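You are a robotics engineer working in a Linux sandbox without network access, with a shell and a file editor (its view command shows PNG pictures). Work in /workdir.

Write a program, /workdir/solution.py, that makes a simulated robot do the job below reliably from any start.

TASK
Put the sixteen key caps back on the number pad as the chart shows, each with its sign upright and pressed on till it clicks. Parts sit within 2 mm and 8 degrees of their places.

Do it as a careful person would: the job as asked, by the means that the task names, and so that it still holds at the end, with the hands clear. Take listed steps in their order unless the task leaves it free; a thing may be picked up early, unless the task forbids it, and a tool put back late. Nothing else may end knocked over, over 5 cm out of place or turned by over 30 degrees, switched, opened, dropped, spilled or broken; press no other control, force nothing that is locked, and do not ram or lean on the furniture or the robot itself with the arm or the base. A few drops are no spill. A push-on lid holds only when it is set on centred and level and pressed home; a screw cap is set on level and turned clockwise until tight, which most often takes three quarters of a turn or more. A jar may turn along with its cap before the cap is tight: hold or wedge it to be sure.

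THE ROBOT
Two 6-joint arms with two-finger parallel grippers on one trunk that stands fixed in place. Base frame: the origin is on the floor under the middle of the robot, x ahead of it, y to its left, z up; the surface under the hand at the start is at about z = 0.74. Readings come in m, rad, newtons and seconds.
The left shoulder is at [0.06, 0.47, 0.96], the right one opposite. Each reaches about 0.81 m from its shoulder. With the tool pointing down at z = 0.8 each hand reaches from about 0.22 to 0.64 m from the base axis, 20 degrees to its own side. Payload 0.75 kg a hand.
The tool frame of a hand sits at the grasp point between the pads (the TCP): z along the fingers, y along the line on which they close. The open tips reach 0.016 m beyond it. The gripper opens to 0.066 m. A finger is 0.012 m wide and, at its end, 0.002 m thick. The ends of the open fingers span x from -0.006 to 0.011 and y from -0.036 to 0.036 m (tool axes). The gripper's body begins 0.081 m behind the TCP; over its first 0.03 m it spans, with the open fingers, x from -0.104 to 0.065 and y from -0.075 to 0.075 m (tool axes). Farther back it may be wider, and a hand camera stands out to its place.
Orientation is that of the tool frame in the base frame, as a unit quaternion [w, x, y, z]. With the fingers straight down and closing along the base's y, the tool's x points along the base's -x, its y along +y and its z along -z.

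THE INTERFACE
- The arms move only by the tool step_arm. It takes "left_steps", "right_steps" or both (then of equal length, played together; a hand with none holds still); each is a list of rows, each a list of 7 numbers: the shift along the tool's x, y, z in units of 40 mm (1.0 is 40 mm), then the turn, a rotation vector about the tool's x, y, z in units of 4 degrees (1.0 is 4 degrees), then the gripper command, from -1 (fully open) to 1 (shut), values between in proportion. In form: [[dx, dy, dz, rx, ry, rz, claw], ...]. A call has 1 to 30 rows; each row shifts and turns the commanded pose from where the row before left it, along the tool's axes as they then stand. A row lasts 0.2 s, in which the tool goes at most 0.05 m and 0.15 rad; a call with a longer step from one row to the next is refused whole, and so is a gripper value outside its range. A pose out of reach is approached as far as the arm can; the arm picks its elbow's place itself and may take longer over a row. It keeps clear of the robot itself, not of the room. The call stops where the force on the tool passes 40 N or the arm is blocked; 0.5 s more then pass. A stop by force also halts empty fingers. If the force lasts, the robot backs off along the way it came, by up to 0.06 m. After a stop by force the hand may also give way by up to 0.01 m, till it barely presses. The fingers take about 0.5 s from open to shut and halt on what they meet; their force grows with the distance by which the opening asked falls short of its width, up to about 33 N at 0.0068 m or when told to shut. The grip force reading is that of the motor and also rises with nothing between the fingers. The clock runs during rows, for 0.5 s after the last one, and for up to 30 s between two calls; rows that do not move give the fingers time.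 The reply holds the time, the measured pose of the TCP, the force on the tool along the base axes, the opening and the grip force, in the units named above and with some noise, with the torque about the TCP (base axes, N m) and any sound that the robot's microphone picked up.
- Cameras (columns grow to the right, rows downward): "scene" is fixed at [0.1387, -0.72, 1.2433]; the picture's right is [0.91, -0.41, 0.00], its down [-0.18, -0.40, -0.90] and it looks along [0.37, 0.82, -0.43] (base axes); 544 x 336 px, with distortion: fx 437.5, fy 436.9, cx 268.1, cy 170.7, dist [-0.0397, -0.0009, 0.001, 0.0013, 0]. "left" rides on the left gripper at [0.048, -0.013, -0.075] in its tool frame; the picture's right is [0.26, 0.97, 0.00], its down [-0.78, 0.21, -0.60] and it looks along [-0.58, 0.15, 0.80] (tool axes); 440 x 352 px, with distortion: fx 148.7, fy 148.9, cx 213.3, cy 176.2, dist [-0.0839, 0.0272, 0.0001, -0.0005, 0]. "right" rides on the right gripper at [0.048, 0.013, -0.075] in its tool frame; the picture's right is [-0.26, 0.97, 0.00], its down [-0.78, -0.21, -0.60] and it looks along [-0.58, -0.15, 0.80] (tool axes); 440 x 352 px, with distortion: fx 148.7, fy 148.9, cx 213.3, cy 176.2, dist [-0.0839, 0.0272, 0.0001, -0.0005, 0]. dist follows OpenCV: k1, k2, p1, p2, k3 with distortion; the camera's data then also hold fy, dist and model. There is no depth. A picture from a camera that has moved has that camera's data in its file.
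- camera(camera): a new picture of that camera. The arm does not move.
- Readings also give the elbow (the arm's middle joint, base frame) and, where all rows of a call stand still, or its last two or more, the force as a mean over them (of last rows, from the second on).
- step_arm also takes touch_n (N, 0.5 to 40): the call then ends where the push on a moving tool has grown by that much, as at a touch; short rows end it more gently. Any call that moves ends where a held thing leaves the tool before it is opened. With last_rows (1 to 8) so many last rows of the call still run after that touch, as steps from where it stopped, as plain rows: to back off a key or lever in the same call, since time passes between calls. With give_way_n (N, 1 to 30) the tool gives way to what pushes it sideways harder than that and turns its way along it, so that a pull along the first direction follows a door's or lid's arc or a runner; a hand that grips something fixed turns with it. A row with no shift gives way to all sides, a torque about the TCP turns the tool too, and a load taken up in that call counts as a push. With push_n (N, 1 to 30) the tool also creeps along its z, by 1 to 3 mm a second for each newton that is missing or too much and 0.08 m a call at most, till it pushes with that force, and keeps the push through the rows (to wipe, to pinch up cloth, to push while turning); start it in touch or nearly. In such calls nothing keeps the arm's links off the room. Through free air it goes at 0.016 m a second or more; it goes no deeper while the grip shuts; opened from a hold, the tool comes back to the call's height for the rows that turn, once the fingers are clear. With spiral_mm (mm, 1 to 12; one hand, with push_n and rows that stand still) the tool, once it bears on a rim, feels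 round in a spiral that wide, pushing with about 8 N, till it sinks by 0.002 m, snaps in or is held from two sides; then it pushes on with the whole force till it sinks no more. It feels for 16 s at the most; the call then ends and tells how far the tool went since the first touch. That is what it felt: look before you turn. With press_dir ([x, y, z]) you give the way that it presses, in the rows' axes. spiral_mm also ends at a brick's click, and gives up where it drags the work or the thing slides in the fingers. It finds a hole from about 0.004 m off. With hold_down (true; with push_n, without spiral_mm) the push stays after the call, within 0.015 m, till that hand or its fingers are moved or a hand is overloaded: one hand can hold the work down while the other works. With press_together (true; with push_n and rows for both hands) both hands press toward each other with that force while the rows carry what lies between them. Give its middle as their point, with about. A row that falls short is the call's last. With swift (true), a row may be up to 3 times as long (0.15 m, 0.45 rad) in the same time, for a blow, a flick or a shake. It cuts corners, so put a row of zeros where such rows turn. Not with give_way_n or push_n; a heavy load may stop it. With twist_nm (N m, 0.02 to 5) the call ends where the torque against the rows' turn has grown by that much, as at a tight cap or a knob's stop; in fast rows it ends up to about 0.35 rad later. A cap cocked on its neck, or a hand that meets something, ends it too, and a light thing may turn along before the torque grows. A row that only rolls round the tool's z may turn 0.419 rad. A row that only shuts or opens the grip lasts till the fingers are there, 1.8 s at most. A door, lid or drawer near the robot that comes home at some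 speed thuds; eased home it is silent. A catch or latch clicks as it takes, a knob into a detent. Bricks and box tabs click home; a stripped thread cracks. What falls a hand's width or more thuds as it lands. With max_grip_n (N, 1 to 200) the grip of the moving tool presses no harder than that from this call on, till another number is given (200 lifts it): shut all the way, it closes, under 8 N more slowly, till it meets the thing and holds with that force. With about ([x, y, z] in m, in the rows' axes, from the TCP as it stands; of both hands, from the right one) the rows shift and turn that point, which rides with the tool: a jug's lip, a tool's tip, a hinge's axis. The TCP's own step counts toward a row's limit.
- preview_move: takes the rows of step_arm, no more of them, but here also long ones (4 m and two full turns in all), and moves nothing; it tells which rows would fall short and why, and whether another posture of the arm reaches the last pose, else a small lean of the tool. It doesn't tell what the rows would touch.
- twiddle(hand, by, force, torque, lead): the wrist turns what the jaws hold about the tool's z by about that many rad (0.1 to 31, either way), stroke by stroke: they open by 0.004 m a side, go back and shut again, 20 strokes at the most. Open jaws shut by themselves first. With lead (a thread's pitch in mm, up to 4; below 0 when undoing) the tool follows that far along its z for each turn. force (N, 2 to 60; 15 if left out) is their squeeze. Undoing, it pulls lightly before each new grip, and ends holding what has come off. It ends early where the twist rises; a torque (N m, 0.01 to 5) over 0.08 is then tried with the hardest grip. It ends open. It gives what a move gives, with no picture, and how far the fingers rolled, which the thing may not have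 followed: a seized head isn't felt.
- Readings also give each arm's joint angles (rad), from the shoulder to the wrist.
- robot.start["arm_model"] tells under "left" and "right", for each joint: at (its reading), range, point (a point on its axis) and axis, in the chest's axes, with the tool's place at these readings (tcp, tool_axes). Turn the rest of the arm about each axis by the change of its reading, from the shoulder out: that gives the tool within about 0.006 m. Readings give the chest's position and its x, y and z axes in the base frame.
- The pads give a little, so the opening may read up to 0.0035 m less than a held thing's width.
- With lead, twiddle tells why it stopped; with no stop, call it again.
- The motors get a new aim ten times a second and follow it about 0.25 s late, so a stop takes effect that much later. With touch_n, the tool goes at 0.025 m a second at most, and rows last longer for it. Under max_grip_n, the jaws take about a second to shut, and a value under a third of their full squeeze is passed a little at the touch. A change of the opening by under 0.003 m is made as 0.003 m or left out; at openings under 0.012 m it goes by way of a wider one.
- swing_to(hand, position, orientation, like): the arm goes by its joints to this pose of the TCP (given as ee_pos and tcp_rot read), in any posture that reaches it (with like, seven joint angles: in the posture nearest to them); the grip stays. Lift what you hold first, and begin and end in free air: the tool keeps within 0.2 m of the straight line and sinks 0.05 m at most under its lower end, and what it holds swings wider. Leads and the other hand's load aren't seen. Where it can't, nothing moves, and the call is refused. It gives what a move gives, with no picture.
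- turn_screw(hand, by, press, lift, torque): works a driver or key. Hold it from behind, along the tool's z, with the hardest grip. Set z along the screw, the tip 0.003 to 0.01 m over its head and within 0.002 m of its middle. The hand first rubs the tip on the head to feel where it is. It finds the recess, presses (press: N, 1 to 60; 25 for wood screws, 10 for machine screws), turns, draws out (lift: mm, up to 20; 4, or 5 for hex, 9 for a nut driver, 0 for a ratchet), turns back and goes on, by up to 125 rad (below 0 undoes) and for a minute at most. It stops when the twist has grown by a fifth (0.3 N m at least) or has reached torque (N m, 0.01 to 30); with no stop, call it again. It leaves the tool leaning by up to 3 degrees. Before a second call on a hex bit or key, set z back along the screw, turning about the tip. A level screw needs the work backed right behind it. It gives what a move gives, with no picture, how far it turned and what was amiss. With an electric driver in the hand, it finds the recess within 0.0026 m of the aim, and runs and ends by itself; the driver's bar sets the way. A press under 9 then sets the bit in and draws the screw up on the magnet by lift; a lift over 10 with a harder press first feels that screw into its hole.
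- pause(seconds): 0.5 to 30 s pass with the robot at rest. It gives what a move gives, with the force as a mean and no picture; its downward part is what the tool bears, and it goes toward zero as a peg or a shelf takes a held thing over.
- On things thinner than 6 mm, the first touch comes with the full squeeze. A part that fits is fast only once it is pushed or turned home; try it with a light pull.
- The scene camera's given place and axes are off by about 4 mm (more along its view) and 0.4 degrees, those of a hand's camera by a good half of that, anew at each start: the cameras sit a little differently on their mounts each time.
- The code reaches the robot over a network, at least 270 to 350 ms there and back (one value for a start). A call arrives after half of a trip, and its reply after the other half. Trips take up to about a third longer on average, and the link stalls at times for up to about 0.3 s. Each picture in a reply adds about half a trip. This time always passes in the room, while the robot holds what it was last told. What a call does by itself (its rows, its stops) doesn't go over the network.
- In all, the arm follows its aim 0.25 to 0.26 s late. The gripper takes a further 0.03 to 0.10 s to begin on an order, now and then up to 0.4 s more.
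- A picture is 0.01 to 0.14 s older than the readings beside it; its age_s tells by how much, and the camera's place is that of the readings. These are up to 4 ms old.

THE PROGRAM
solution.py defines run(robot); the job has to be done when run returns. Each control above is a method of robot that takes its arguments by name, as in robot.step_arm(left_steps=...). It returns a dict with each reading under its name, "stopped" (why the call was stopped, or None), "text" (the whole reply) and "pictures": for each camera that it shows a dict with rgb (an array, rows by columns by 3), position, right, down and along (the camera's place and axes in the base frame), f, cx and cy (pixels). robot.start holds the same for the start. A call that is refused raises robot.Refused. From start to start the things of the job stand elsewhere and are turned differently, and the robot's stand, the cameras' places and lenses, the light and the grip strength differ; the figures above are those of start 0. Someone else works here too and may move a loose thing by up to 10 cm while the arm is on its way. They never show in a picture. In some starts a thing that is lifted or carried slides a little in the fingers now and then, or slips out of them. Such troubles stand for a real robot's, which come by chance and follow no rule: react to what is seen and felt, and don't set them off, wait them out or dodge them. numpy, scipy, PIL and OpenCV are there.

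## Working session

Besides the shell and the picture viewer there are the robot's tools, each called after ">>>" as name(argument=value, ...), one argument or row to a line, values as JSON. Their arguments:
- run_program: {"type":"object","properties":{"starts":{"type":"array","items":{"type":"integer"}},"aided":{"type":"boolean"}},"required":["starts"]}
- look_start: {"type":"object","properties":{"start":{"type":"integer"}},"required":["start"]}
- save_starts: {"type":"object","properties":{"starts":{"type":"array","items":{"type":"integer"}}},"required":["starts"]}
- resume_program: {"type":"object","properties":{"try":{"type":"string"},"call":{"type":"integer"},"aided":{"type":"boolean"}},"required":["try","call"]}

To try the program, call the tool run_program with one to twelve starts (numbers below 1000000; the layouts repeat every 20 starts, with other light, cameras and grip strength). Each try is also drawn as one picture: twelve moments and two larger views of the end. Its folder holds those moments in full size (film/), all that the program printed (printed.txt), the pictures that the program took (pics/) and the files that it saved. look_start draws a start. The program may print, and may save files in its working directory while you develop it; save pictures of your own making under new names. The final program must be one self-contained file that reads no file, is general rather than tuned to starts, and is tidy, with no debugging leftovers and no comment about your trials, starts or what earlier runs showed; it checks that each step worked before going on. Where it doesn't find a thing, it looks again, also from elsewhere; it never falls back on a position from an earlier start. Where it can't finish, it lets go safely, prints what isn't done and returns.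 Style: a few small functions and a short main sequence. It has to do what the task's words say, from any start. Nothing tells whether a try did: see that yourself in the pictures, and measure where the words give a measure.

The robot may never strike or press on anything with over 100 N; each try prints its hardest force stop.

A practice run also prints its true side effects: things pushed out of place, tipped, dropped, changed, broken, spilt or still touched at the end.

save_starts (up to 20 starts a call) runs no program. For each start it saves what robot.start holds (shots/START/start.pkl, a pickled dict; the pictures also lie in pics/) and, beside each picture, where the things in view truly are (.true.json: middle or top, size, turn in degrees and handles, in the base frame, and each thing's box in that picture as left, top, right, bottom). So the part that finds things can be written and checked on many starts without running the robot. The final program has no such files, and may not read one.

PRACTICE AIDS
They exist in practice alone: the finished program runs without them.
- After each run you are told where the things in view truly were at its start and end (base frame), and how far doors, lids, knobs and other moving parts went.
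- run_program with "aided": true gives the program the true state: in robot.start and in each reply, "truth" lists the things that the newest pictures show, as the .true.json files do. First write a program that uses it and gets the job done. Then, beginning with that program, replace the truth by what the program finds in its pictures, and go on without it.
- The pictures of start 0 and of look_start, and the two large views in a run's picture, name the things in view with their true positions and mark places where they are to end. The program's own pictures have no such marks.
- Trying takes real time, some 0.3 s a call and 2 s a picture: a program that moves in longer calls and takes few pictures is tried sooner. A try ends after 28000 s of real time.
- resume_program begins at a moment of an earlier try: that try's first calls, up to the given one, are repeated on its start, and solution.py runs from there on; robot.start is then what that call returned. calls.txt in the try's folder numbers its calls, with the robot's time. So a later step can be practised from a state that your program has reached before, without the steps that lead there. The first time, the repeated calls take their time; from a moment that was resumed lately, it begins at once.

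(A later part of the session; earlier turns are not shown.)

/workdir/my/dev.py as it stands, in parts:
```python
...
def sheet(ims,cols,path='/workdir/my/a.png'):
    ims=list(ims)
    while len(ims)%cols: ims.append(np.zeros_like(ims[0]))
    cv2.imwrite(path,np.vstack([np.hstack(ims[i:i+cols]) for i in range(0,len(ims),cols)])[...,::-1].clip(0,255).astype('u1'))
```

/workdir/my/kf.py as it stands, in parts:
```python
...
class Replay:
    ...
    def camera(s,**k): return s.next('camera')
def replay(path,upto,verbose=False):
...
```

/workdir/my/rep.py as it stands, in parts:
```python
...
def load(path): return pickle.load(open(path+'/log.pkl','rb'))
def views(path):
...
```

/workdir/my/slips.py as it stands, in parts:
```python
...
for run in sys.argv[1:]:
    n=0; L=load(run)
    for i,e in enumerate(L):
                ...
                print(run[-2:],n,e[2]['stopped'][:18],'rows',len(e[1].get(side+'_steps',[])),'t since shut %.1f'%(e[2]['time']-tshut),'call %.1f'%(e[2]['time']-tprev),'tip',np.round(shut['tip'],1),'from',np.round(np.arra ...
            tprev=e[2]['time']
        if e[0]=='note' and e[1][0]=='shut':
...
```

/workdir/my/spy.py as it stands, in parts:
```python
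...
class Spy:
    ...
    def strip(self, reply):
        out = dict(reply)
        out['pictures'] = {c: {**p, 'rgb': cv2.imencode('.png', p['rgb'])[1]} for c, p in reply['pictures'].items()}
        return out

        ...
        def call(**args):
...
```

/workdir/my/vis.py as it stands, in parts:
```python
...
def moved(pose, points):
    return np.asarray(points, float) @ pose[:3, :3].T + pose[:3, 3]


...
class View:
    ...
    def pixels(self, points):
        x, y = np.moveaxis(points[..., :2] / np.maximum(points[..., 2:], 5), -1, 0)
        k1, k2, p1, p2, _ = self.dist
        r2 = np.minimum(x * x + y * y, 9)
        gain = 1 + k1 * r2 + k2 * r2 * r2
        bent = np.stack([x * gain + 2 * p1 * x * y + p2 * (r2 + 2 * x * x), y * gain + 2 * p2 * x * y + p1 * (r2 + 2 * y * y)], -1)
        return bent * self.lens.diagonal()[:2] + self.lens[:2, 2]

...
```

```bash
cd /workdir/my && sed -i "s/            tprev=e\[2\]\['time'\]/            tprev=e[2].get('time',tprev)/; s/n=0; L=load(run)/n=0; tprev=0; L=load(run)/" slips.py && python slips.py ../runs/014_start8 ../runs/015_*
```

```text
   held t8 37 [ 1.5  0.   0.  -0.  -0.2  0.2] 0.69 [(1, -89.0)] tip [-2.8 -1.1 -2.8]
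   held t8 209 [ 1.4  0.1  0.1  0.  -0.4  0.2] 0.65 [(12, -89.0)] tip [-2.7 -0.9 -2.9]
   held t8 214 [-0.1  0.1  0.   0.  -0.4  0.4] 0.65 [(10, -90.0)] tip [-2.7 -0.9 -2.9]
t8 252 stopped in row 6 ( rows 11 t since shut 4.9 call 3.3 tip [-0.2 -0.  -2.4] from [  -8. -202.   22.] to [ -8. -48.  55.] open 0.0 None
   held 10 22 [1.8 0.  0.  0.  0.1 0.9] 0.97 [(1, -92.0)] tip [ 0.4 -1.4 -5.2]
   held 10 155 [ 1.3  0.1  0.   0.  -0.1  0.3] 1.0 [(0, -93.0)] tip [ 0.8 -1.  -6.6]
   held 10 238 [-1.3  0.  -0.   0.   0.3 -0.2] 0.4 [(3, -93.0)] tip [-1.8 -1.3 -3.4]
   held 10 349 [ 1.8  0.   0.1  0.  -0.3  0.7] 1.0 [(1, -76.0)] tip [-0.5 -0.9 -2.6]
   held 11 209 [ 1.3 -0.1 -0.  -0.  -0.5 -0.1] 1.0 [(0, -90.0)] tip [ 0.7 -0.7 -4.3]
   held 12 350 [-0.  -0.  -0.  -0.   0.1 -0. ] 0.41 [(1, -82.0)] tip [-1.  -0.4 -3. ]
   held 13 181 [ 1.6 -0.1 -0.  -0.   0.1 -0.4] 0.73 [(1, -101.0)] tip [ 0.1  1.  -2.7]
   held 13 382 [-0.   0.1  0.1  0.   0.3 -0.2] 0.35 [(4, -86.0)] tip [-1.6 -0.7 -3.5]
   held 14 22 [ 1.3  0.   0.  -0.  -0.3  0. ] 1.0 [(1, -94.0)] tip [-0.7 -0.5 -3.7]
   held 15 62 [ 2.  -0.1 -0.  -0.  -0.3  0.6] 1.0 [(0, -82.0)] tip [-0.6 -1.3 -3.8]
15 230 stopped in row 7 ( rows 11 t since shut 4.6 call 3.3 tip [-1.3 -0.4 -4.3] from [ -18. -191.   22.] to [-14. -21.  60.] open 0.0 None
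   held 15 312 [ 3.4  0.   0.  -0.  -0.7  1.1] 0.93 [(1, -76.0)] tip [-1.4 -1.3 -4. ]
   held 15 368 [-1.6 -0.   0.  -0.  -0.4 -1. ] 0.93 [(2, -104.0)] tip [-0.2 -0.7 -5.4]
   held 16 39 [ 1.8 -0.  -0.  -0.  -0.2  0.1] 0.67 [(1, -90.0)] tip [-0.6  0.  -4. ]
16 285 stopped in row 11  rows 11 t since shut 5.9 call 4.4 tip [-1.9 -0.8 -3.2] from [ -71. -137.   22.] to [-25.  30.  47.] open 0.0 None
   held 16 379 [ 1.6  0.   0.  -0.   0.3  1.2] 0.97 [(1, -97.0)] tip [-0.5 -2.2 -6.4]
   held 16 404 [ 1.5 -0.   0.  -0.  -0.3  0.1] 0.96 [(2, -88.0)] tip [-0.7  1.8 -1.7]
   held 17 73 [ 1.5 -0.1 -0.  -0.  -0.4 -0.2] 1.0 [(1, -78.0)] tip [ 0.1  1.8 -2.2]
   held 17 75 [ 1.4 -0.   0.  -0.  -0.2  0. ] 0.69 [(1, -90.0)] tip [ 0.1  1.8 -2.2]
   held 17 151 [ 2.1 -0.1  0.1 -0.  -0.2 -0.7] 0.93 [(2, -96.0)] tip [-2.7  1.2 -7.8]
   held 17 183 [ 1.9 -0.  -0.  -0.  -0.4 -0.1] 0.65 [(2, -101.0)] tip [ 0.4  1.4 -2.7]
   held 18 22 [ 2.1  0.1 -0.   0.  -0.1  0.1] 0.96 [(3, -95.0)] tip [ 1.2 -2.8 -4.7]
18 104 stopped in row 8 ( rows 13 t since shut 5.4 call 3.9 tip [-0.9 -0.1 -3.3] from [ -77. -193.   22.] to [-3.  6. 58.] open 0.0 None
   held 18 147 [ 1.3  0.   0.   0.  -0.   0.6] 0.97 [(2, -88.0)] tip [-1.7 -0.3 -3.7]
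18 148 stopped in row 5 ( rows 8 t since shut 4.3 call 2.9 tip [-1.7 -0.3 -3.7] from [-98.  27.  22.] to [-8. 12. 58.] open 0.0 None
   held 18 474 [ 0.9  0.   0.  -0.  -2.5  2.5] 0.83 [(3, -91.0)] tip [-0.4 -1.5 -4.3]
   held 19 42 [ 1.7 -0.   0.  -0.  -0.1  0.1] 0.65 [(1, -89.0)] tip [-0.9  0.1 -2.6]
   held 19 57 [ 1.5 -0.  -0.  -0.  -0.3 -0.2] 0.96 [(1, -86.0)] tip [-0.  -0.2 -3.1]
   held 19 236 [ 1.7 -0.   0.  -0.  -0.4  0.5] 1.0 [(2, -92.0)] tip [-1.6 -2.1 -3.9]
   held 19 259 [ 0.5 -0.1 -0.1  0.   1.2 -2.2] 1.0 [(0, -85.0)] tip [-0.2  0.8 -4.2]
   held 19 393 [ 2.2 -0.1 -0.  -0.  -0.6  0.2] 1.0 [(1, -91.0)] tip [-0.9  0.9 -3.6]
   held 20 35 [ 1.7 -0.  -0.  -0.  -0.3  0.1] 1.0 [(1, -87.0)] tip [-1.7 -1.7 -2.8]
   held 20 170 [ 1.5 -0.1 -0.  -0.  -0.3  0.5] 1.0 [(1, -87.0)] tip [-1.3 -1.  -4.2]
   held 20 330 [ 1.9 -0.  -0.  -0.  -0.3  0.4] 1.0 [(2, -87.0)] tip [ 1.4  0.6 -1.6]
   held 20 379 [ 2.   0.   0.   0.  -0.2  0.5] 1.0 [(1, -90.0)] tip [-0.5 -1.3 -2.4]
   held t9 41 [ 1.8  0.   0.  -0.  -0.1  0.1] 0.67 [(1, -89.0)] tip [-2.  -1.2 -3.7]
   held t9 65 [ 1.4 -0.   0.   0.  -0.4 -0.3] 1.0 [(1, -85.0)] tip [-0.5  0.9 -3.8]
   held t9 85 [ 1.4  0.   0.   0.   0.  -0. ] 0.67 [(1, -91.0)] tip [-0.7  1.1 -4.3]
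   held t9 156 [ 2.1 -0.   0.  -0.  -0.2  0. ] 1.0 [(0, -93.0)] tip [ 1.  0. -5.]
t9 171 stopped in row 5 ( rows 8 t since shut 4.6 call 3.1 tip [-0.2  1.9 -3.5] from [-90.  25.  21.] to [ 7. -9. 56.] open 0.0 None
   held t9 224 [ 1.5  0.   0.1  0.  -0.5  0.1] 1.0 [(0, -92.0)] tip [ 0.   0.4 -2.7]
t9 448 stopped in row 5 ( rows 10 t since shut 26.0 call 2.5 tip [-1.7 -3.1 -2.8] from [-89.  24.  21.] to [-84.  22.  57.] open 0.0 None
```

```bash
cd /workdir/my && awk -F'[][]' '$2>=216 && $2<=245' ../runs/015_start15/notes.txt; sed -n '218,236p' ../runs/015_start15/calls.txt | cut -c1-160; grep -h "down at" ../runs/015_*/notes.txt | awk '{gsub(/[][]/," "); print}' | awk '{z=$6; if ($3=="at=") z=$6; print $0}' | python -c "
import sys,re
for l in sys.stdin:
    v=list(map(float,re.findall(r'-?\d+\.?\d*',l)))
    if abs(v[3])>2 or max(abs(v[1]),abs(v[2]))>3.5: print(l.strip())
"
```

```text
[216] pressed 5 at=[ 0.74  0.34 29.62] F=-0.8 clicked=True
[220] seated 5 d=[ 0.06 -0.01  0.    0.01  0.    0.51] fit=1.0 score=[0.97 0.22 0.9  0.2 ]
[222] cap 6 d=[-0.64 -0.12  0.    0.    0.    0.74] at=[  -3.63 -196.59   10.      0.      0.     -4.34] fit=1.0 score=0.97 arm=right lean=30
[223] touch tip=[  -3.35 -195.8     0.69] F=8.3
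[227] shut opening=14.3 before=[-1.23  0.65 -3.82] tip=[-1.34 -0.41 -4.26] width=18.0 mode=0.0
[229] held d=[-0.   -0.1  -0.05 -0.04 -0.4  -0.13] fit=1.0 opening=14.3
[230] REPLY step_arm None stopped in row 7 (right hand): the held thing left the tool; the commanded pose is now the measured one
[230] TROUBLE 6 stopped in row 7 (right hand): the held thing left the tool; the commanded pose is now the measured one
[235] LOST 6 at=[ -1.71 -27.28  43.4 ]
[245] DATASET 6
218 361.0 s step_arm
219 362.5 s step_arm
220 362.8 s camera
221 366.8 s step_arm
222 367.1 s camera
223 370.0 s step_arm
224 371.2 s step_arm
225 372.2 s swing_to
226 373.2 s swing_to
227 374.4 s step_arm
228 375.7 s step_arm
229 376.0 s camera
230 379.0 s step_arm
231 380.0 s swing_to
232 381.1 s step_arm
233 382.7 s step_arm
234 384.2 s step_arm
235 384.5 s camera
236 386.3 s step_arm
141  down at=  3.54 -0.78  1.35  0.24 -0.35  0.41  F=10.0 opening=15.7
327  down at= -2.26  4.92  0.8   0.5  -0.37  0.64  F=4.4 opening=14.2
499  down at=  3.94  2.45  1.11  0.68 -0.37  0.05  F=3.1 opening=14.0
489  down at=  0.77  0.91 -2.15  0.14  0.09  0.34  F=3.5 opening=15.6
```

```bash
cd /workdir/my && cat > replay.py <<'E'
from rep import *
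# replay.py RUN first last "python that edits calls"
L=[e for e in load(sys.argv[1]) if e[0] in('camera','step_arm','swing_to','pause')]
calls=[(e[0],e[1]) for e in L[int(sys.argv[2])-1:int(sys.argv[3])]]
if len(sys.argv)>4: exec(sys.argv[4])
open('/workdir/solution.py','w').write('CALLS=%r\n'%calls+'''
def run(robot):
    for name,args in CALLS:
        r=getattr(robot,name)(**args)
        print(name,r.get('time'),r.get('right_ee_pos'),r.get('right_opening'),r.get('right_grasp_force'),r.get('stopped'),r.get('heard'))
        for t in r.get('truth',[]) if name=='camera' else []:
            if t['tilt'] or t['centre'][2]>0.775: print('   ',t)
''')
E
python replay.py ../runs/015_start15 227 230 "calls.append(('camera',{'camera':'right'}))"
```

```text
(no output)
```

>>> resume_program(
  try="015_start15",
  call=226,
  aided=true,
)

```text
start 15: the program ran to its end; ended at 379 s after 5 calls; force stops 0; side effects: none; picture: runs/016_start15/film.png
truly, at the start (base frame, m): key cap middle [0.582, 0.093, 0.753], turned -94.0 degrees; key cap middle [0.52, -0.192, 0.753], turned -85.0 degrees; key cap middle [0.452, 0.038, 0.753], turned -77.0 degrees; key cap middle [0.455, 0.092, 0.753], turned -85.0 degrees; key cap middle [0.454, -0.247, 0.753], turned -81.0 degrees; key cap middle [0.522, 0.143, 0.753], turned -85.0 degrees; key cap middle [0.521, 0.042, 0.753], turned -93.0 degrees; key cap middle [0.587, -0.191, 0.753], turned -100.0 degrees; key cap middle [0.452, 0.145, 0.753], turned -79.0 degrees; key cap middle [0.517, -0.247, 0.753], turned -94.0 degrees; key cap middle [0.457, -0.194, 0.753], turned -86.0 degrees; key cap middle [0.523, -0.142, 0.753], turned -79.0 degrees; key cap middle [0.453, -0.141, 0.753], turned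 -80.0 degrees; key cap middle [0.518, 0.096, 0.753], turned -90.0 degrees; key cap middle [0.584, 0.043, 0.753], turned -91.0 degrees; key cap middle [0.586, -0.142, 0.753], turned -96.0 degrees
truly, at the end (base frame, m): key cap middle [0.559, -0.04, 0.773], turned -90.0 degrees; key cap middle [0.559, -0.059, 0.773], turned -88.0 degrees; key cap middle [0.559, -0.078, 0.773], turned -90.0 degrees; key cap middle [0.456, 0.092, 0.753], turned -85.0 degrees; key cap middle [0.539, -0.021, 0.773], turned -89.0 degrees; key cap middle [0.54, -0.04, 0.773], turned -89.0 degrees; key cap middle [0.54, -0.059, 0.773], turned -89.0 degrees; key cap middle [0.52, -0.021, 0.773], turned -90.0 degrees; key cap middle [0.52, -0.04, 0.773], turned -89.0 degrees; key cap middle [0.542, -0.104, 0.756], turned -62.0 degrees; key cap middle [0.457, -0.194, 0.753], turned -86.0 degrees; key cap middle [0.523, -0.141, 0.753], turned -79.0 degrees; key cap middle [0.454, -0.14, 0.753], turned -80.0 degrees; key cap middle [0.518, 0.096, 0.753], turned -90.0 degrees; key cap middle [0.584, 0.043, 0.753], turned -91.0 degrees; key cap middle [0.587, -0.141, 0.753], turned -96.0 degrees
step_arm 374.3 [0.5022, -0.2407, 0.7702] 0.0143 30.8 None None
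step_arm 375.7 [0.5033, -0.2406, 0.8082] 0.0143 30.7 None None
camera None None None None None None
    {'name': 'key cap', 'centre': [0.518, -0.246, 0.791], 'size': [0.018, 0.018, 0.01], 'yaw': -94.0, 'tilt': 0, 'foot_top_z': [0.785, 0.796]}
step_arm 378.8 [0.5051, -0.0714, 0.807] 0.0 23.7 stopped in row 7 (right hand): the held thing left the tool; the commanded pose is now the measured one thud
camera None None None None None None
    {'name': 'key cap', 'centre': [0.542, -0.104, 0.756], 'size': [0.018, 0.018, 0.01], 'yaw': -62.0, 'tilt': 99, 'foot_top_z': [0.746, 0.766]}
```

```bash
cd /workdir/my && python replay.py ../runs/015_start15 227 230 "calls[0][1]['max_grip_n']=7; calls.append(('camera',{'camera':'right'}))"
```

```text
(no output)
```

>>> resume_program(
  try="015_start15",
  call=226,
  aided=true,
)

```text
start 15: the program ran to its end; ended at 381 s after 5 calls; force stops 0; side effects: keys is still touched; keys does not stay where it was left; picture: runs/017_start15/film.png
truly, at the start (base frame, m): key cap middle [0.582, 0.093, 0.753], turned -94.0 degrees; key cap middle [0.52, -0.192, 0.753], turned -85.0 degrees; key cap middle [0.452, 0.038, 0.753], turned -77.0 degrees; key cap middle [0.455, 0.092, 0.753], turned -85.0 degrees; key cap middle [0.454, -0.247, 0.753], turned -81.0 degrees; key cap middle [0.522, 0.143, 0.753], turned -85.0 degrees; key cap middle [0.521, 0.042, 0.753], turned -93.0 degrees; key cap middle [0.587, -0.191, 0.753], turned -100.0 degrees; key cap middle [0.452, 0.145, 0.753], turned -79.0 degrees; key cap middle [0.517, -0.247, 0.753], turned -94.0 degrees; key cap middle [0.457, -0.194, 0.753], turned -86.0 degrees; key cap middle [0.523, -0.142, 0.753], turned -79.0 degrees; key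 cap middle [0.453, -0.141, 0.753], turned -80.0 degrees; key cap middle [0.518, 0.096, 0.753], turned -90.0 degrees; key cap middle [0.584, 0.043, 0.753], turned -91.0 degrees; key cap middle [0.586, -0.142, 0.753], turned -96.0 degrees
truly, at the end (base frame, m): key cap middle [0.559, -0.04, 0.773], turned -90.0 degrees; key cap middle [0.559, -0.059, 0.773], turned -88.0 degrees; key cap middle [0.559, -0.078, 0.773], turned -90.0 degrees; key cap middle [0.456, 0.092, 0.753], turned -85.0 degrees; key cap middle [0.539, -0.021, 0.773], turned -89.0 degrees; key cap middle [0.54, -0.04, 0.773], turned -89.0 degrees; key cap middle [0.54, -0.059, 0.773], turned -89.0 degrees; key cap middle [0.52, -0.021, 0.773], turned -90.0 degrees; key cap middle [0.52, -0.04, 0.773], turned -89.0 degrees; key cap middle [0.521, -0.059, 0.78], turned -88.0 degrees; key cap middle [0.457, -0.194, 0.753], turned -86.0 degrees; key cap middle [0.523, -0.141, 0.753], turned -79.0 degrees; key cap middle [0.454, -0.14, 0.753], turned -80.0 degrees; key cap middle [0.518, 0.096, 0.753], turned -90.0 degrees; key cap middle [0.584, 0.043, 0.753], turned -91.0 degrees; key cap middle [0.587, -0.141, 0.753], turned -96.0 degrees
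step_arm 375.3 [0.5009, -0.2415, 0.7691] 0.0161 4.5 None None
step_arm 376.7 [0.5037, -0.2412, 0.8084] 0.0161 4.4 None None
camera None None None None None None
    {'name': 'key cap', 'centre': [0.52, -0.247, 0.792], 'size': [0.018, 0.018, 0.01], 'yaw': -92.0, 'tilt': 1, 'foot_top_z': [0.787, 0.798]}
step_arm 380.1 [0.5052, -0.0537, 0.796] 0.0161 4.7 None None
camera None None None None None None
    {'name': 'key cap', 'centre': [0.521, -0.059, 0.78], 'size': [0.018, 0.018, 0.01], 'yaw': -88.0, 'tilt': 0, 'foot_top_z': [0.775, 0.785]}
```

```bash
cd /workdir/my && python replay.py ../runs/015_start15 227 230 "calls[0][1]['max_grip_n']=200; calls.insert(1,('pause',{'seconds':0.7})); calls.append(('camera',{'camera':'right'}))"
```

```text
(no output)
```

>>> resume_program(
  try="015_start15",
  call=226,
  aided=true,
)

```text
start 15: the program ran to its end; ended at 381 s after 6 calls; force stops 0; side effects: keys is still touched; picture: runs/018_start15/film.png
truly, at the start (base frame, m): key cap middle [0.582, 0.093, 0.753], turned -94.0 degrees; key cap middle [0.52, -0.192, 0.753], turned -85.0 degrees; key cap middle [0.452, 0.038, 0.753], turned -77.0 degrees; key cap middle [0.455, 0.092, 0.753], turned -85.0 degrees; key cap middle [0.454, -0.247, 0.753], turned -81.0 degrees; key cap middle [0.522, 0.143, 0.753], turned -85.0 degrees; key cap middle [0.521, 0.042, 0.753], turned -93.0 degrees; key cap middle [0.587, -0.191, 0.753], turned -100.0 degrees; key cap middle [0.452, 0.145, 0.753], turned -79.0 degrees; key cap middle [0.517, -0.247, 0.753], turned -94.0 degrees; key cap middle [0.457, -0.194, 0.753], turned -86.0 degrees; key cap middle [0.523, -0.142, 0.753], turned -79.0 degrees; key cap middle [0.453, -0.141, 0.753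], turned -80.0 degrees; key cap middle [0.518, 0.096, 0.753], turned -90.0 degrees; key cap middle [0.584, 0.043, 0.753], turned -91.0 degrees; key cap middle [0.586, -0.142, 0.753], turned -96.0 degrees
truly, at the end (base frame, m): key cap middle [0.559, -0.04, 0.773], turned -90.0 degrees; key cap middle [0.559, -0.059, 0.773], turned -88.0 degrees; key cap middle [0.559, -0.078, 0.773], turned -90.0 degrees; key cap middle [0.456, 0.092, 0.753], turned -85.0 degrees; key cap middle [0.539, -0.021, 0.773], turned -89.0 degrees; key cap middle [0.54, -0.04, 0.773], turned -89.0 degrees; key cap middle [0.54, -0.059, 0.773], turned -89.0 degrees; key cap middle [0.52, -0.021, 0.773], turned -90.0 degrees; key cap middle [0.52, -0.04, 0.773], turned -89.0 degrees; key cap middle [0.52, -0.06, 0.779], turned -89.0 degrees; key cap middle [0.457, -0.194, 0.753], turned -86.0 degrees; key cap middle [0.523, -0.141, 0.753], turned -79.0 degrees; key cap middle [0.454, -0.14, 0.753], turned -80.0 degrees; key cap middle [0.518, 0.096, 0.753], turned -90.0 degrees; key cap middle [0.584, 0.043, 0.753], turned -91.0 degrees; key cap middle [0.587, -0.141, 0.753], turned -96.0 degrees
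step_arm 374.3 [0.5022, -0.2407, 0.7702] 0.0143 30.8 None None
pause 375.8 [0.5022, -0.2407, 0.7702] 0.0143 30.6 None None
step_arm 377.2 [0.5035, -0.2414, 0.8084] 0.0143 30.6 None None
camera None None None None None None
    {'name': 'key cap', 'centre': [0.518, -0.247, 0.791], 'size': [0.018, 0.018, 0.01], 'yaw': -94.0, 'tilt': 0, 'foot_top_z': [0.785, 0.796]}
step_arm 380.6 [0.5055, -0.0544, 0.7967] 0.0143 30.6 None None
camera None None None None None None
    {'name': 'key cap', 'centre': [0.52, -0.06, 0.779], 'size': [0.018, 0.018, 0.01], 'yaw': -89.0, 'tilt': 1, 'foot_top_z': [0.774, 0.785]}
```

```bash
cd /workdir/my && python replay.py ../runs/015_start15 227 230 "calls[3][1]['max_grip_n']=7; calls.append(('camera',{'camera':'right'}))"
```

```text
(no output)
```

>>> resume_program(
  try="015_start15",
  call=226,
  aided=true,
)

```text
start 15: the program ran to its end; ended at 380 s after 5 calls; force stops 0; side effects: keys is still touched; picture: runs/019_start15/film.png
truly, at the start (base frame, m): key cap middle [0.582, 0.093, 0.753], turned -94.0 degrees; key cap middle [0.52, -0.192, 0.753], turned -85.0 degrees; key cap middle [0.452, 0.038, 0.753], turned -77.0 degrees; key cap middle [0.455, 0.092, 0.753], turned -85.0 degrees; key cap middle [0.454, -0.247, 0.753], turned -81.0 degrees; key cap middle [0.522, 0.143, 0.753], turned -85.0 degrees; key cap middle [0.521, 0.042, 0.753], turned -93.0 degrees; key cap middle [0.587, -0.191, 0.753], turned -100.0 degrees; key cap middle [0.452, 0.145, 0.753], turned -79.0 degrees; key cap middle [0.517, -0.247, 0.753], turned -94.0 degrees; key cap middle [0.457, -0.194, 0.753], turned -86.0 degrees; key cap middle [0.523, -0.142, 0.753], turned -79.0 degrees; key cap middle [0.453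, -0.141, 0.753], turned -80.0 degrees; key cap middle [0.518, 0.096, 0.753], turned -90.0 degrees; key cap middle [0.584, 0.043, 0.753], turned -91.0 degrees; key cap middle [0.586, -0.142, 0.753], turned -96.0 degrees
truly, at the end (base frame, m): key cap middle [0.559, -0.04, 0.773], turned -90.0 degrees; key cap middle [0.559, -0.059, 0.773], turned -88.0 degrees; key cap middle [0.559, -0.078, 0.773], turned -90.0 degrees; key cap middle [0.456, 0.092, 0.753], turned -85.0 degrees; key cap middle [0.539, -0.021, 0.773], turned -89.0 degrees; key cap middle [0.54, -0.04, 0.773], turned -89.0 degrees; key cap middle [0.54, -0.059, 0.773], turned -89.0 degrees; key cap middle [0.52, -0.021, 0.773], turned -90.0 degrees; key cap middle [0.52, -0.04, 0.773], turned -89.0 degrees; key cap middle [0.519, -0.06, 0.779], turned -90.0 degrees; key cap middle [0.457, -0.194, 0.753], turned -86.0 degrees; key cap middle [0.523, -0.141, 0.753], turned -79.0 degrees; key cap middle [0.454, -0.14, 0.753], turned -80.0 degrees; key cap middle [0.518, 0.096, 0.753], turned -90.0 degrees; key cap middle [0.584, 0.043, 0.753], turned -91.0 degrees; key cap middle [0.587, -0.141, 0.753], turned -96.0 degrees
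step_arm 374.3 [0.5022, -0.2407, 0.7702] 0.0143 30.8 None None
step_arm 375.7 [0.5034, -0.2409, 0.8086] 0.0143 30.7 None None
camera None None None None None None
    {'name': 'key cap', 'centre': [0.518, -0.246, 0.791], 'size': [0.018, 0.018, 0.01], 'yaw': -94.0, 'tilt': 0, 'foot_top_z': [0.786, 0.796]}
step_arm 379.1 [0.5052, -0.0539, 0.7964] 0.0149 8.2 None None
camera None None None None None None
    {'name': 'key cap', 'centre': [0.519, -0.06, 0.779], 'size': [0.018, 0.018, 0.01], 'yaw': -90.0, 'tilt': 0, 'foot_top_z': [0.774, 0.784]}
```

```bash
cd /workdir/my && cat > shuttle.py <<'E'
from rep import *
L=[e for e in load('../runs/015_start15') if e[0] in('camera','step_arm','swing_to','pause')]
calls=[(e[0],e[1]) for e in L[226:228]]
open('/workdir/solution.py','w').write('CALLS=%r\nN=%s\n'%(calls,sys.argv[1])+'''
import numpy as np
def run(robot):
    CALLS[0][1]['max_grip_n']=N
    for name,args in CALLS: r=getattr(robot,name)(**args)
    out=[]
    for i in range(40):
        s=-1 if i%2==0 else 1
        rows=[[0,s*d,0,0,0,0,1] for d in (0.7,0.7,0.6,0.5,0.4,0.3,0.2,0.1)]
        rows=[[0,-r[1],0,0,0,0,1] for r in rows] if False else rows
        r=robot.step_arm(right_steps=rows)
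        c=robot.camera(camera='right')
        t=[t for t in c['truth'] if t['centre'][2]>0.776]
        if r['stopped'] or not t: print(i,r['time'],r['stopped'],r.get('heard'),r['right_ee_pos']); break
        out.append('%s %d %d %.1f'%(np.round((np.array(t[0]['centre'])-r['right_ee_pos'])*1000).astype(int),t[0]['yaw'],t[0]['tilt'],r['right_opening']*1000))
    print(' | '.join(out))
''')
E
python shuttle.py 7
```

```text
(no output)
```

>>> resume_program(
  try="015_start15",
  call=226,
  aided=true,
)

```text
start 15: the program ran to its end; ended at 489 s after 82 calls; force stops 0; side effects: keys is still touched; picture: runs/020_start15/film.png
truly, at the start (base frame, m): key cap middle [0.582, 0.093, 0.753], turned -94.0 degrees; key cap middle [0.52, -0.192, 0.753], turned -85.0 degrees; key cap middle [0.452, 0.038, 0.753], turned -77.0 degrees; key cap middle [0.455, 0.092, 0.753], turned -85.0 degrees; key cap middle [0.454, -0.247, 0.753], turned -81.0 degrees; key cap middle [0.522, 0.143, 0.753], turned -85.0 degrees; key cap middle [0.521, 0.042, 0.753], turned -93.0 degrees; key cap middle [0.587, -0.191, 0.753], turned -100.0 degrees; key cap middle [0.452, 0.145, 0.753], turned -79.0 degrees; key cap middle [0.517, -0.247, 0.753], turned -94.0 degrees; key cap middle [0.457, -0.194, 0.753], turned -86.0 degrees; key cap middle [0.523, -0.142, 0.753], turned -79.0 degrees; key cap middle [0.453, -0.141, 0.753], turned -80.0 degrees; key cap middle [0.518, 0.096, 0.753], turned -90.0 degrees; key cap middle [0.584, 0.043, 0.753], turned -91.0 degrees; key cap middle [0.586, -0.142, 0.753], turned -96.0 degrees
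truly, at the end (base frame, m): key cap middle [0.559, -0.04, 0.773], turned -90.0 degrees; key cap middle [0.559, -0.059, 0.773], turned -88.0 degrees; key cap middle [0.559, -0.078, 0.773], turned -90.0 degrees; key cap middle [0.456, 0.092, 0.753], turned -85.0 degrees; key cap middle [0.539, -0.021, 0.773], turned -89.0 degrees; key cap middle [0.54, -0.04, 0.773], turned -89.0 degrees; key cap middle [0.54, -0.059, 0.773], turned -89.0 degrees; key cap middle [0.52, -0.021, 0.773], turned -90.0 degrees; key cap middle [0.52, -0.04, 0.773], turned -89.0 degrees; key cap middle [0.524, -0.241, 0.797], turned -93.0 degrees; key cap middle [0.457, -0.194, 0.753], turned -86.0 degrees; key cap middle [0.523, -0.141, 0.753], turned -79.0 degrees; key cap middle [0.454, -0.14, 0.753], turned -80.0 degrees; key cap middle [0.518, 0.096, 0.753], turned -90.0 degrees; key cap middle [0.584, 0.043, 0.753], turned -91.0 degrees; key cap middle [0.587, -0.141, 0.753], turned -96.0 degrees
[ 16  -6 -15] -93 2 16.1 | [ 17  -6 -16] -92 1 16.1 | [ 16  -6 -15] -93 2 16.1 | [ 16  -6 -16] -92 1 16.1 | [ 17  -7 -15] -93 2 16.1 | [ 16  -5 -16] -92 1 16.1 | [ 17  -6 -15] -93 2 16.1 | [ 17  -5 -16] -92 1 16.1 | [ 17  -7 -15] -93 2 16.1 | [ 17  -6 -16] -92 1 16.1 | [ 17  -6 -15] -93 2 16.1 | [ 17  -5 -16] -92 1 16.1 | [ 17  -6 -15] -93 2 16.1 | [ 17  -6 -16] -92 1 16.1 | [ 18  -6 -15] -93 2 16.1 | [ 17  -6 -16] -92 2 16.1 | [ 17  -6 -15] -93 2 16.1 | [ 17  -5 -16] -92 2 16.1 | [ 17  -6 -15] -93 2 16.1 | [ 17  -5 -17] -92 2 16.1 | [ 17  -6 -15] -93 2 16.1 | [ 17  -6 -16] -92 2 16.1 | [ 17  -6 -15] -93 2 16.1 | [ 17  -5 -16] -92 2 15.5 | [ 17  -6 -15] -93 3 15.5 | [ 18  -6 -16] -93 3 15.5 | [ 17  -7 -16] -93 3 15.5 | [ 17  -6 -16] -93 3 15.5 | [ 18  -6 -16] -93 3 15.5 | [ 17  -6 -16] -93 3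 15.5 | [ 18  -7 -15] -94 3 15.5 | [ 17  -7 -16] -93 3 15.5 | [ 17  -6 -15] -94 3 15.5 | [ 18  -6 -17] -93 3 15.5 | [ 17  -6 -15] -94 3 15.5 | [ 18  -6 -16] -93 3 15.5 | [ 18  -7 -16] -94 4 15.5 | [ 18  -5 -17] -93 3 15.5 | [ 18  -6 -15] -94 4 15.5 | [ 18  -6 -16] -93 3 15.5
```

```bash
cd /workdir/my && python shuttle.py 200
```

```text
(no output)
```

>>> resume_program(
  try="015_start15",
  call=226,
  aided=true,
)

```text
start 15: the program ran to its end; ended at 488 s after 82 calls; force stops 0; side effects: keys is still touched; picture: runs/021_start15/film.png
truly, at the start (base frame, m): key cap middle [0.582, 0.093, 0.753], turned -94.0 degrees; key cap middle [0.52, -0.192, 0.753], turned -85.0 degrees; key cap middle [0.452, 0.038, 0.753], turned -77.0 degrees; key cap middle [0.455, 0.092, 0.753], turned -85.0 degrees; key cap middle [0.454, -0.247, 0.753], turned -81.0 degrees; key cap middle [0.522, 0.143, 0.753], turned -85.0 degrees; key cap middle [0.521, 0.042, 0.753], turned -93.0 degrees; key cap middle [0.587, -0.191, 0.753], turned -100.0 degrees; key cap middle [0.452, 0.145, 0.753], turned -79.0 degrees; key cap middle [0.517, -0.247, 0.753], turned -94.0 degrees; key cap middle [0.457, -0.194, 0.753], turned -86.0 degrees; key cap middle [0.523, -0.142, 0.753], turned -79.0 degrees; key cap middle [0.453, -0.141, 0.753], turned -80.0 degrees; key cap middle [0.518, 0.096, 0.753], turned -90.0 degrees; key cap middle [0.584, 0.043, 0.753], turned -91.0 degrees; key cap middle [0.586, -0.142, 0.753], turned -96.0 degrees
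truly, at the end (base frame, m): key cap middle [0.559, -0.04, 0.773], turned -90.0 degrees; key cap middle [0.559, -0.059, 0.773], turned -88.0 degrees; key cap middle [0.559, -0.078, 0.773], turned -90.0 degrees; key cap middle [0.456, 0.092, 0.753], turned -85.0 degrees; key cap middle [0.539, -0.021, 0.773], turned -89.0 degrees; key cap middle [0.54, -0.04, 0.773], turned -89.0 degrees; key cap middle [0.54, -0.059, 0.773], turned -89.0 degrees; key cap middle [0.52, -0.021, 0.773], turned -90.0 degrees; key cap middle [0.52, -0.04, 0.773], turned -89.0 degrees; key cap middle [0.522, -0.241, 0.795], turned -94.0 degrees; key cap middle [0.457, -0.194, 0.753], turned -86.0 degrees; key cap middle [0.523, -0.141, 0.753], turned -79.0 degrees; key cap middle [0.454, -0.14, 0.753], turned -80.0 degrees; key cap middle [0.518, 0.096, 0.753], turned -90.0 degrees; key cap middle [0.584, 0.043, 0.753], turned -91.0 degrees; key cap middle [0.587, -0.141, 0.753], turned -96.0 degrees
[ 15  -6 -17] -95 2 14.3 | [ 15  -6 -17] -94 1 14.3 | [ 15  -6 -17] -95 2 14.3 | [ 15  -6 -17] -94 1 14.3 | [ 15  -6 -16] -95 2 14.3 | [ 15  -5 -18] -94 1 14.3 | [ 15  -6 -17] -95 2 14.3 | [ 15  -5 -18] -94 1 14.3 | [ 15  -6 -17] -95 2 14.3 | [ 15  -6 -18] -94 1 14.3 | [ 15  -6 -16] -95 2 14.3 | [ 15  -6 -19] -94 1 14.3 | [ 15  -6 -17] -95 2 14.3 | [ 15  -6 -18] -94 1 14.3 | [ 15  -6 -17] -95 2 14.3 | [ 15  -5 -18] -94 1 14.3 | [ 15  -6 -17] -95 2 14.3 | [ 15  -5 -18] -94 1 14.3 | [ 16  -7 -17] -95 2 14.3 | [ 15  -6 -18] -94 1 14.3 | [ 15  -6 -17] -95 2 13.9 | [ 15  -5 -18] -94 2 13.9 | [ 15  -6 -17] -95 2 13.9 | [ 15  -5 -18] -94 2 13.9 | [ 15  -6 -17] -95 2 13.9 | [ 16  -5 -18] -94 2 13.9 | [ 16  -6 -17] -95 3 13.9 | [ 15  -6 -18] -94 2 13.9 | [ 16  -7 -17] -95 3 13.9 | [ 15  -6 -18] -94 2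 13.9 | [ 16  -6 -17] -95 3 13.9 | [ 15  -5 -18] -94 2 13.9 | [ 16  -6 -17] -95 3 13.9 | [ 15  -5 -18] -94 2 13.9 | [ 16  -6 -17] -95 3 13.9 | [ 16  -6 -18] -94 2 13.9 | [ 16  -6 -17] -95 3 13.9 | [ 16  -5 -18] -94 2 13.9 | [ 16  -6 -17] -95 3 13.9 | [ 15  -6 -18] -94 2 13.9
```

```bash
cd /workdir/my && python replay.py ../runs/015_start15 227 230 "calls.insert(1,('pause',{'seconds':0.7})); calls.append(('camera',{'camera':'right'}))"
```

```text
(no output)
```

>>> resume_program(
  try="015_start15",
  call=226,
  aided=true,
)

```text
start 15: the program ran to its end; ended at 381 s after 6 calls; force stops 0; side effects: keys is still touched; picture: runs/022_start15/film.png
truly, at the start (base frame, m): key cap middle [0.582, 0.093, 0.753], turned -94.0 degrees; key cap middle [0.52, -0.192, 0.753], turned -85.0 degrees; key cap middle [0.452, 0.038, 0.753], turned -77.0 degrees; key cap middle [0.455, 0.092, 0.753], turned -85.0 degrees; key cap middle [0.454, -0.247, 0.753], turned -81.0 degrees; key cap middle [0.522, 0.143, 0.753], turned -85.0 degrees; key cap middle [0.521, 0.042, 0.753], turned -93.0 degrees; key cap middle [0.587, -0.191, 0.753], turned -100.0 degrees; key cap middle [0.452, 0.145, 0.753], turned -79.0 degrees; key cap middle [0.517, -0.247, 0.753], turned -94.0 degrees; key cap middle [0.457, -0.194, 0.753], turned -86.0 degrees; key cap middle [0.523, -0.142, 0.753], turned -79.0 degrees; key cap middle [0.453, -0.141, 0.753], turned -80.0 degrees; key cap middle [0.518, 0.096, 0.753], turned -90.0 degrees; key cap middle [0.584, 0.043, 0.753], turned -91.0 degrees; key cap middle [0.586, -0.142, 0.753], turned -96.0 degrees
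truly, at the end (base frame, m): key cap middle [0.559, -0.04, 0.773], turned -90.0 degrees; key cap middle [0.559, -0.059, 0.773], turned -88.0 degrees; key cap middle [0.559, -0.078, 0.773], turned -90.0 degrees; key cap middle [0.456, 0.092, 0.753], turned -85.0 degrees; key cap middle [0.539, -0.021, 0.773], turned -89.0 degrees; key cap middle [0.54, -0.04, 0.773], turned -89.0 degrees; key cap middle [0.54, -0.059, 0.773], turned -89.0 degrees; key cap middle [0.52, -0.021, 0.773], turned -90.0 degrees; key cap middle [0.52, -0.04, 0.773], turned -89.0 degrees; key cap middle [0.52, -0.062, 0.778], turned -90.0 degrees; key cap middle [0.457, -0.194, 0.753], turned -86.0 degrees; key cap middle [0.523, -0.141, 0.753], turned -79.0 degrees; key cap middle [0.454, -0.14, 0.753], turned -80.0 degrees; key cap middle [0.518, 0.096, 0.753], turned -90.0 degrees; key cap middle [0.584, 0.043, 0.753], turned -91.0 degrees; key cap middle [0.587, -0.141, 0.753], turned -96.0 degrees
step_arm 374.3 [0.5022, -0.2407, 0.7702] 0.0143 30.8 None None
pause 375.8 [0.5022, -0.2407, 0.7702] 0.0143 30.6 None None
step_arm 377.2 [0.5036, -0.2409, 0.8088] 0.0143 30.6 None None
camera None None None None None None
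    {'name': 'key cap', 'centre': [0.518, -0.246, 0.791], 'size': [0.018, 0.018, 0.01], 'yaw': -94.0, 'tilt': 0, 'foot_top_z': [0.786, 0.797]}
step_arm 380.6 [0.5055, -0.0566, 0.7948] 0.0143 30.6 None None
camera None None None None None None
    {'name': 'key cap', 'centre': [0.52, -0.062, 0.778], 'size': [0.018, 0.018, 0.01], 'yaw': -90.0, 'tilt': 0, 'foot_top_z': [0.772, 0.783]}
```

```bash
cd /workdir/my && sed -n '100,105p' ../runs/015_start18/calls.txt; python replay.py ../runs/015_start18 102 104 "calls[2][1]['max_grip_n']=7; calls.append(('camera',{'camera':'right'}))"
```

```text
100 171.8 s swing_to
101 173.3 s step_arm
102 174.8 s step_arm
103 175.1 s camera
104 178.7 s step_arm
105 179.8 s swing_to
```

>>> resume_program(
  try="015_start18",
  call=101,
  aided=true,
)

```text
start 18: the program ran to its end; ended at 180 s after 4 calls; force stops 0; side effects: none; picture: runs/023_start18/film.png
truly, at the start (base frame, m): key cap middle [0.582, 0.093, 0.753], turned -94.0 degrees; key cap middle [0.52, -0.192, 0.753], turned -85.0 degrees; key cap middle [0.452, 0.038, 0.753], turned -77.0 degrees; key cap middle [0.455, 0.092, 0.753], turned -85.0 degrees; key cap middle [0.454, -0.246, 0.753], turned -81.0 degrees; key cap middle [0.522, 0.143, 0.753], turned -85.0 degrees; key cap middle [0.521, 0.042, 0.753], turned -93.0 degrees; key cap middle [0.587, -0.191, 0.753], turned -100.0 degrees; key cap middle [0.452, 0.145, 0.753], turned -79.0 degrees; key cap middle [0.517, -0.247, 0.753], turned -94.0 degrees; key cap middle [0.457, -0.194, 0.753], turned -86.0 degrees; key cap middle [0.523, -0.142, 0.753], turned -79.0 degrees; key cap middle [0.453, -0.141, 0.753], turned -80.0 degrees; key cap middle [0.517, 0.096, 0.753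], turned -90.0 degrees; key cap middle [0.584, 0.043, 0.753], turned -91.0 degrees; key cap middle [0.586, -0.142, 0.753], turned -96.0 degrees
truly, at the end (base frame, m): key cap middle [0.558, -0.04, 0.773], turned -89.0 degrees; key cap middle [0.558, -0.059, 0.773], turned -89.0 degrees; key cap middle [0.558, -0.078, 0.773], turned -90.0 degrees; key cap middle [0.456, 0.093, 0.753], turned -85.0 degrees; key cap middle [0.538, -0.021, 0.774], turned -90.0 degrees; key cap middle [0.523, 0.144, 0.753], turned -85.0 degrees; key cap middle [0.521, 0.043, 0.753], turned -93.0 degrees; key cap middle [0.587, -0.19, 0.753], turned -100.0 degrees; key cap middle [0.453, 0.146, 0.753], turned -79.0 degrees; key cap middle [0.518, -0.246, 0.753], turned -94.0 degrees; key cap middle [0.457, -0.193, 0.753], turned -86.0 degrees; key cap middle [0.523, -0.141, 0.753], turned -79.0 degrees; key cap middle [0.454, -0.14, 0.753], turned -80.0 degrees; key cap middle [0.518, 0.097, 0.753], turned -90.0 degrees; key cap middle [0.584, 0.044, 0.753], turned -91.0 degrees; key cap middle [0.587, -0.141, 0.753], turned -96.0 degrees
step_arm 174.8 [0.4454, -0.2414, 0.8092] 0.0141 25.7 None None
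camera None None None None None None
    {'name': 'key cap', 'centre': [0.457, -0.244, 0.792], 'size': [0.018, 0.018, 0.01], 'yaw': -81.0, 'tilt': 0, 'foot_top_z': [0.787, 0.797]}
step_arm 179.5 [0.528, -0.0176, 0.7952] 0.0 0.0 stopped in row 13 (right hand): the held thing left the tool; the commanded pose is now the measured one None
camera None None None None None None
    {'name': 'key cap', 'centre': [0.538, -0.021, 0.774], 'size': [0.018, 0.018, 0.01], 'yaw': -90.0, 'tilt': 26, 'foot_top_z': [0.765, 0.783]}
```

```bash
cd /workdir/my && python replay.py ../runs/015_start18 102 104 "calls[2][1]['max_grip_n']=4; calls[2][1]['right_steps']=calls[2][1]['right_steps'][:9]; calls+=[('camera',{'camera':'right'}),('pause',{'seconds':0.5}),('camera',{'camera':'right'}),('pause',{'seconds':2}),('camera',{'camera':'right'}),('pause',{'seconds':5}),('camera',{'camera':'right'})]"
```

```text
(no output)
```

>>> resume_program(
  try="015_start18",
  call=101,
  aided=true,
)

```text
start 18: the program ran to its end; ended at 190 s after 10 calls; force stops 0; side effects: keys is still touched; picture: runs/024_start18/film.png
truly, at the start (base frame, m): key cap middle [0.582, 0.093, 0.753], turned -94.0 degrees; key cap middle [0.52, -0.192, 0.753], turned -85.0 degrees; key cap middle [0.452, 0.038, 0.753], turned -77.0 degrees; key cap middle [0.455, 0.092, 0.753], turned -85.0 degrees; key cap middle [0.454, -0.246, 0.753], turned -81.0 degrees; key cap middle [0.522, 0.143, 0.753], turned -85.0 degrees; key cap middle [0.521, 0.042, 0.753], turned -93.0 degrees; key cap middle [0.587, -0.191, 0.753], turned -100.0 degrees; key cap middle [0.452, 0.145, 0.753], turned -79.0 degrees; key cap middle [0.517, -0.247, 0.753], turned -94.0 degrees; key cap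 middle [0.457, -0.194, 0.753], turned -86.0 degrees; key cap middle [0.523, -0.142, 0.753], turned -79.0 degrees; key cap middle [0.453, -0.141, 0.753], turned -80.0 degrees; key cap middle [0.517, 0.096, 0.753], turned -90.0 degrees; key cap middle [0.584, 0.043, 0.753], turned -91.0 degrees; key cap middle [0.586, -0.142, 0.753], turned -96.0 degrees
truly, at the end (base frame, m): key cap middle [0.558, -0.04, 0.773], turned -89.0 degrees; key cap middle [0.558, -0.059, 0.773], turned -89.0 degrees; key cap middle [0.558, -0.078, 0.773], turned -90.0 degrees; key cap middle [0.456, 0.093, 0.753], turned -85.0 degrees; key cap middle [0.534, -0.026, 0.788], turned -90.0 degrees; key cap middle [0.523, 0.144, 0.753], turned -85.0 degrees; key cap middle [0.521, 0.043, 0.753], turned -93.0 degrees; key cap middle [0.587, -0.19, 0.753], turned -100.0 degrees; key cap middle [0.453, 0.146, 0.753], turned -79.0 degrees; key cap middle [0.518, -0.246, 0.753], turned -94.0 degrees; key cap middle [0.457, -0.193, 0.753], turned -86.0 degrees; key cap middle [0.523, -0.141, 0.753], turned -79.0 degrees; key cap middle [0.454, -0.14, 0.753], turned -80.0 degrees; key cap middle [0.518, 0.097, 0.753], turned -90.0 degrees; key cap middle [0.584, 0.044, 0.753], turned -91.0 degrees; key cap middle [0.587, -0.141, 0.753], turned -96.0 degrees
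step_arm 174.8 [0.4454, -0.2414, 0.8092] 0.0141 25.7 None None
camera None None None None None None
    {'name': 'key cap', 'centre': [0.457, -0.244, 0.792], 'size': [0.018, 0.018, 0.01], 'yaw': -81.0, 'tilt': 0, 'foot_top_z': [0.787, 0.797]}
step_arm 177.9 [0.5246, -0.0252, 0.8057] 0.0149 5.5 None None
camera None None None None None None
    {'name': 'key cap', 'centre': [0.535, -0.028, 0.788], 'size': [0.018, 0.018, 0.01], 'yaw': -90.0, 'tilt': 0, 'foot_top_z': [0.782, 0.793]}
pause 179.8 [0.5245, -0.0233, 0.8057] 0.0149 5.9 None None
camera None None None None None None
    {'name': 'key cap', 'centre': [0.534, -0.027, 0.788], 'size': [0.018, 0.018, 0.01], 'yaw': -90.0, 'tilt': 0, 'foot_top_z': [0.782, 0.793]}
pause 183.1 [0.5247, -0.0229, 0.8058] 0.0147 6.1 None None
camera None None None None None None
    {'name': 'key cap', 'centre': [0.534, -0.026, 0.788], 'size': [0.018, 0.018, 0.01], 'yaw': -90.0, 'tilt': 0, 'foot_top_z': [0.782, 0.793]}
pause 189.4 [0.5244, -0.0225, 0.8058] 0.0147 4.8 None None
camera None None None None None None
    {'name': 'key cap', 'centre': [0.534, -0.026, 0.788], 'size': [0.018, 0.018, 0.01], 'yaw': -90.0, 'tilt': 0, 'foot_top_z': [0.782, 0.793]}
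```

```bash
cd /workdir/my && cat > multi.py <<'E'
from rep import *
# multi.py size zoom cols RUN:call[:x,y,z] ...
size,zoom,cols=int(sys.argv[1]),float(sys.argv[2]),int(sys.argv[3]); ims=[]; cache={}
for a in sys.argv[4:]:
    p=a.split(':'); run='../runs/'+p[0]
    if run not in cache: cache[run]=views(run)
    v=min(cache[run],key=lambda v:abs(v.call-int(p[1])))
    c=v.pixels(moved(inv(v.camera),[(0,0,16)]) if len(p)<3 else moved(inv(v.place),[eval(p[2])]))[0]
    im=cv2.resize(cv2.getRectSubPix(v.rgb,(size,size),tuple(map(float,c))),None,fx=zoom,fy=zoom,interpolation=cv2.INTER_CUBIC)
    cv2.putText(im,'%s %d'%(p[0][-2:],v.call),(4,16),0,.6,(255,255,0),2); ims.append(im)
sheet(ims,cols)
E
grep -h -E "LOST|DATASET" ../runs/015_start{9,15,16,18}/notes.txt; python multi.py 150 2.1 4 015_start10:238 015_start12:350 015_start13:382 015_start18:474 015_start9:178:0,0,20 015_start9:182:0,0,20 015_start16:292:0,0,20 015_start16:296:0,0,20 015_start18:111:0,0,20 015_start18:113:0,0,20 015_start18:115:0,0,20 015_start18:155:-30,0,20
```

```text
[176] LOST 9 at=[12.61 -9.19 41.53]
[186] DATASET 9
[453] LOST 3 at=[-79.98  19.91  42.88]
[463] DATASET 3
[235] LOST 6 at=[ -1.71 -27.28  43.4 ]
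[245] DATASET 6
[290] LOST 1 at=[-20.3   24.45  30.67]
[300] DATASET 1
[109] LOST 7 at=[ 5.95  2.12 42.39]
[119] DATASET 7
[153] LOST 8 at=[ 0.87  8.04 41.22]
[163] DATASET 8
```

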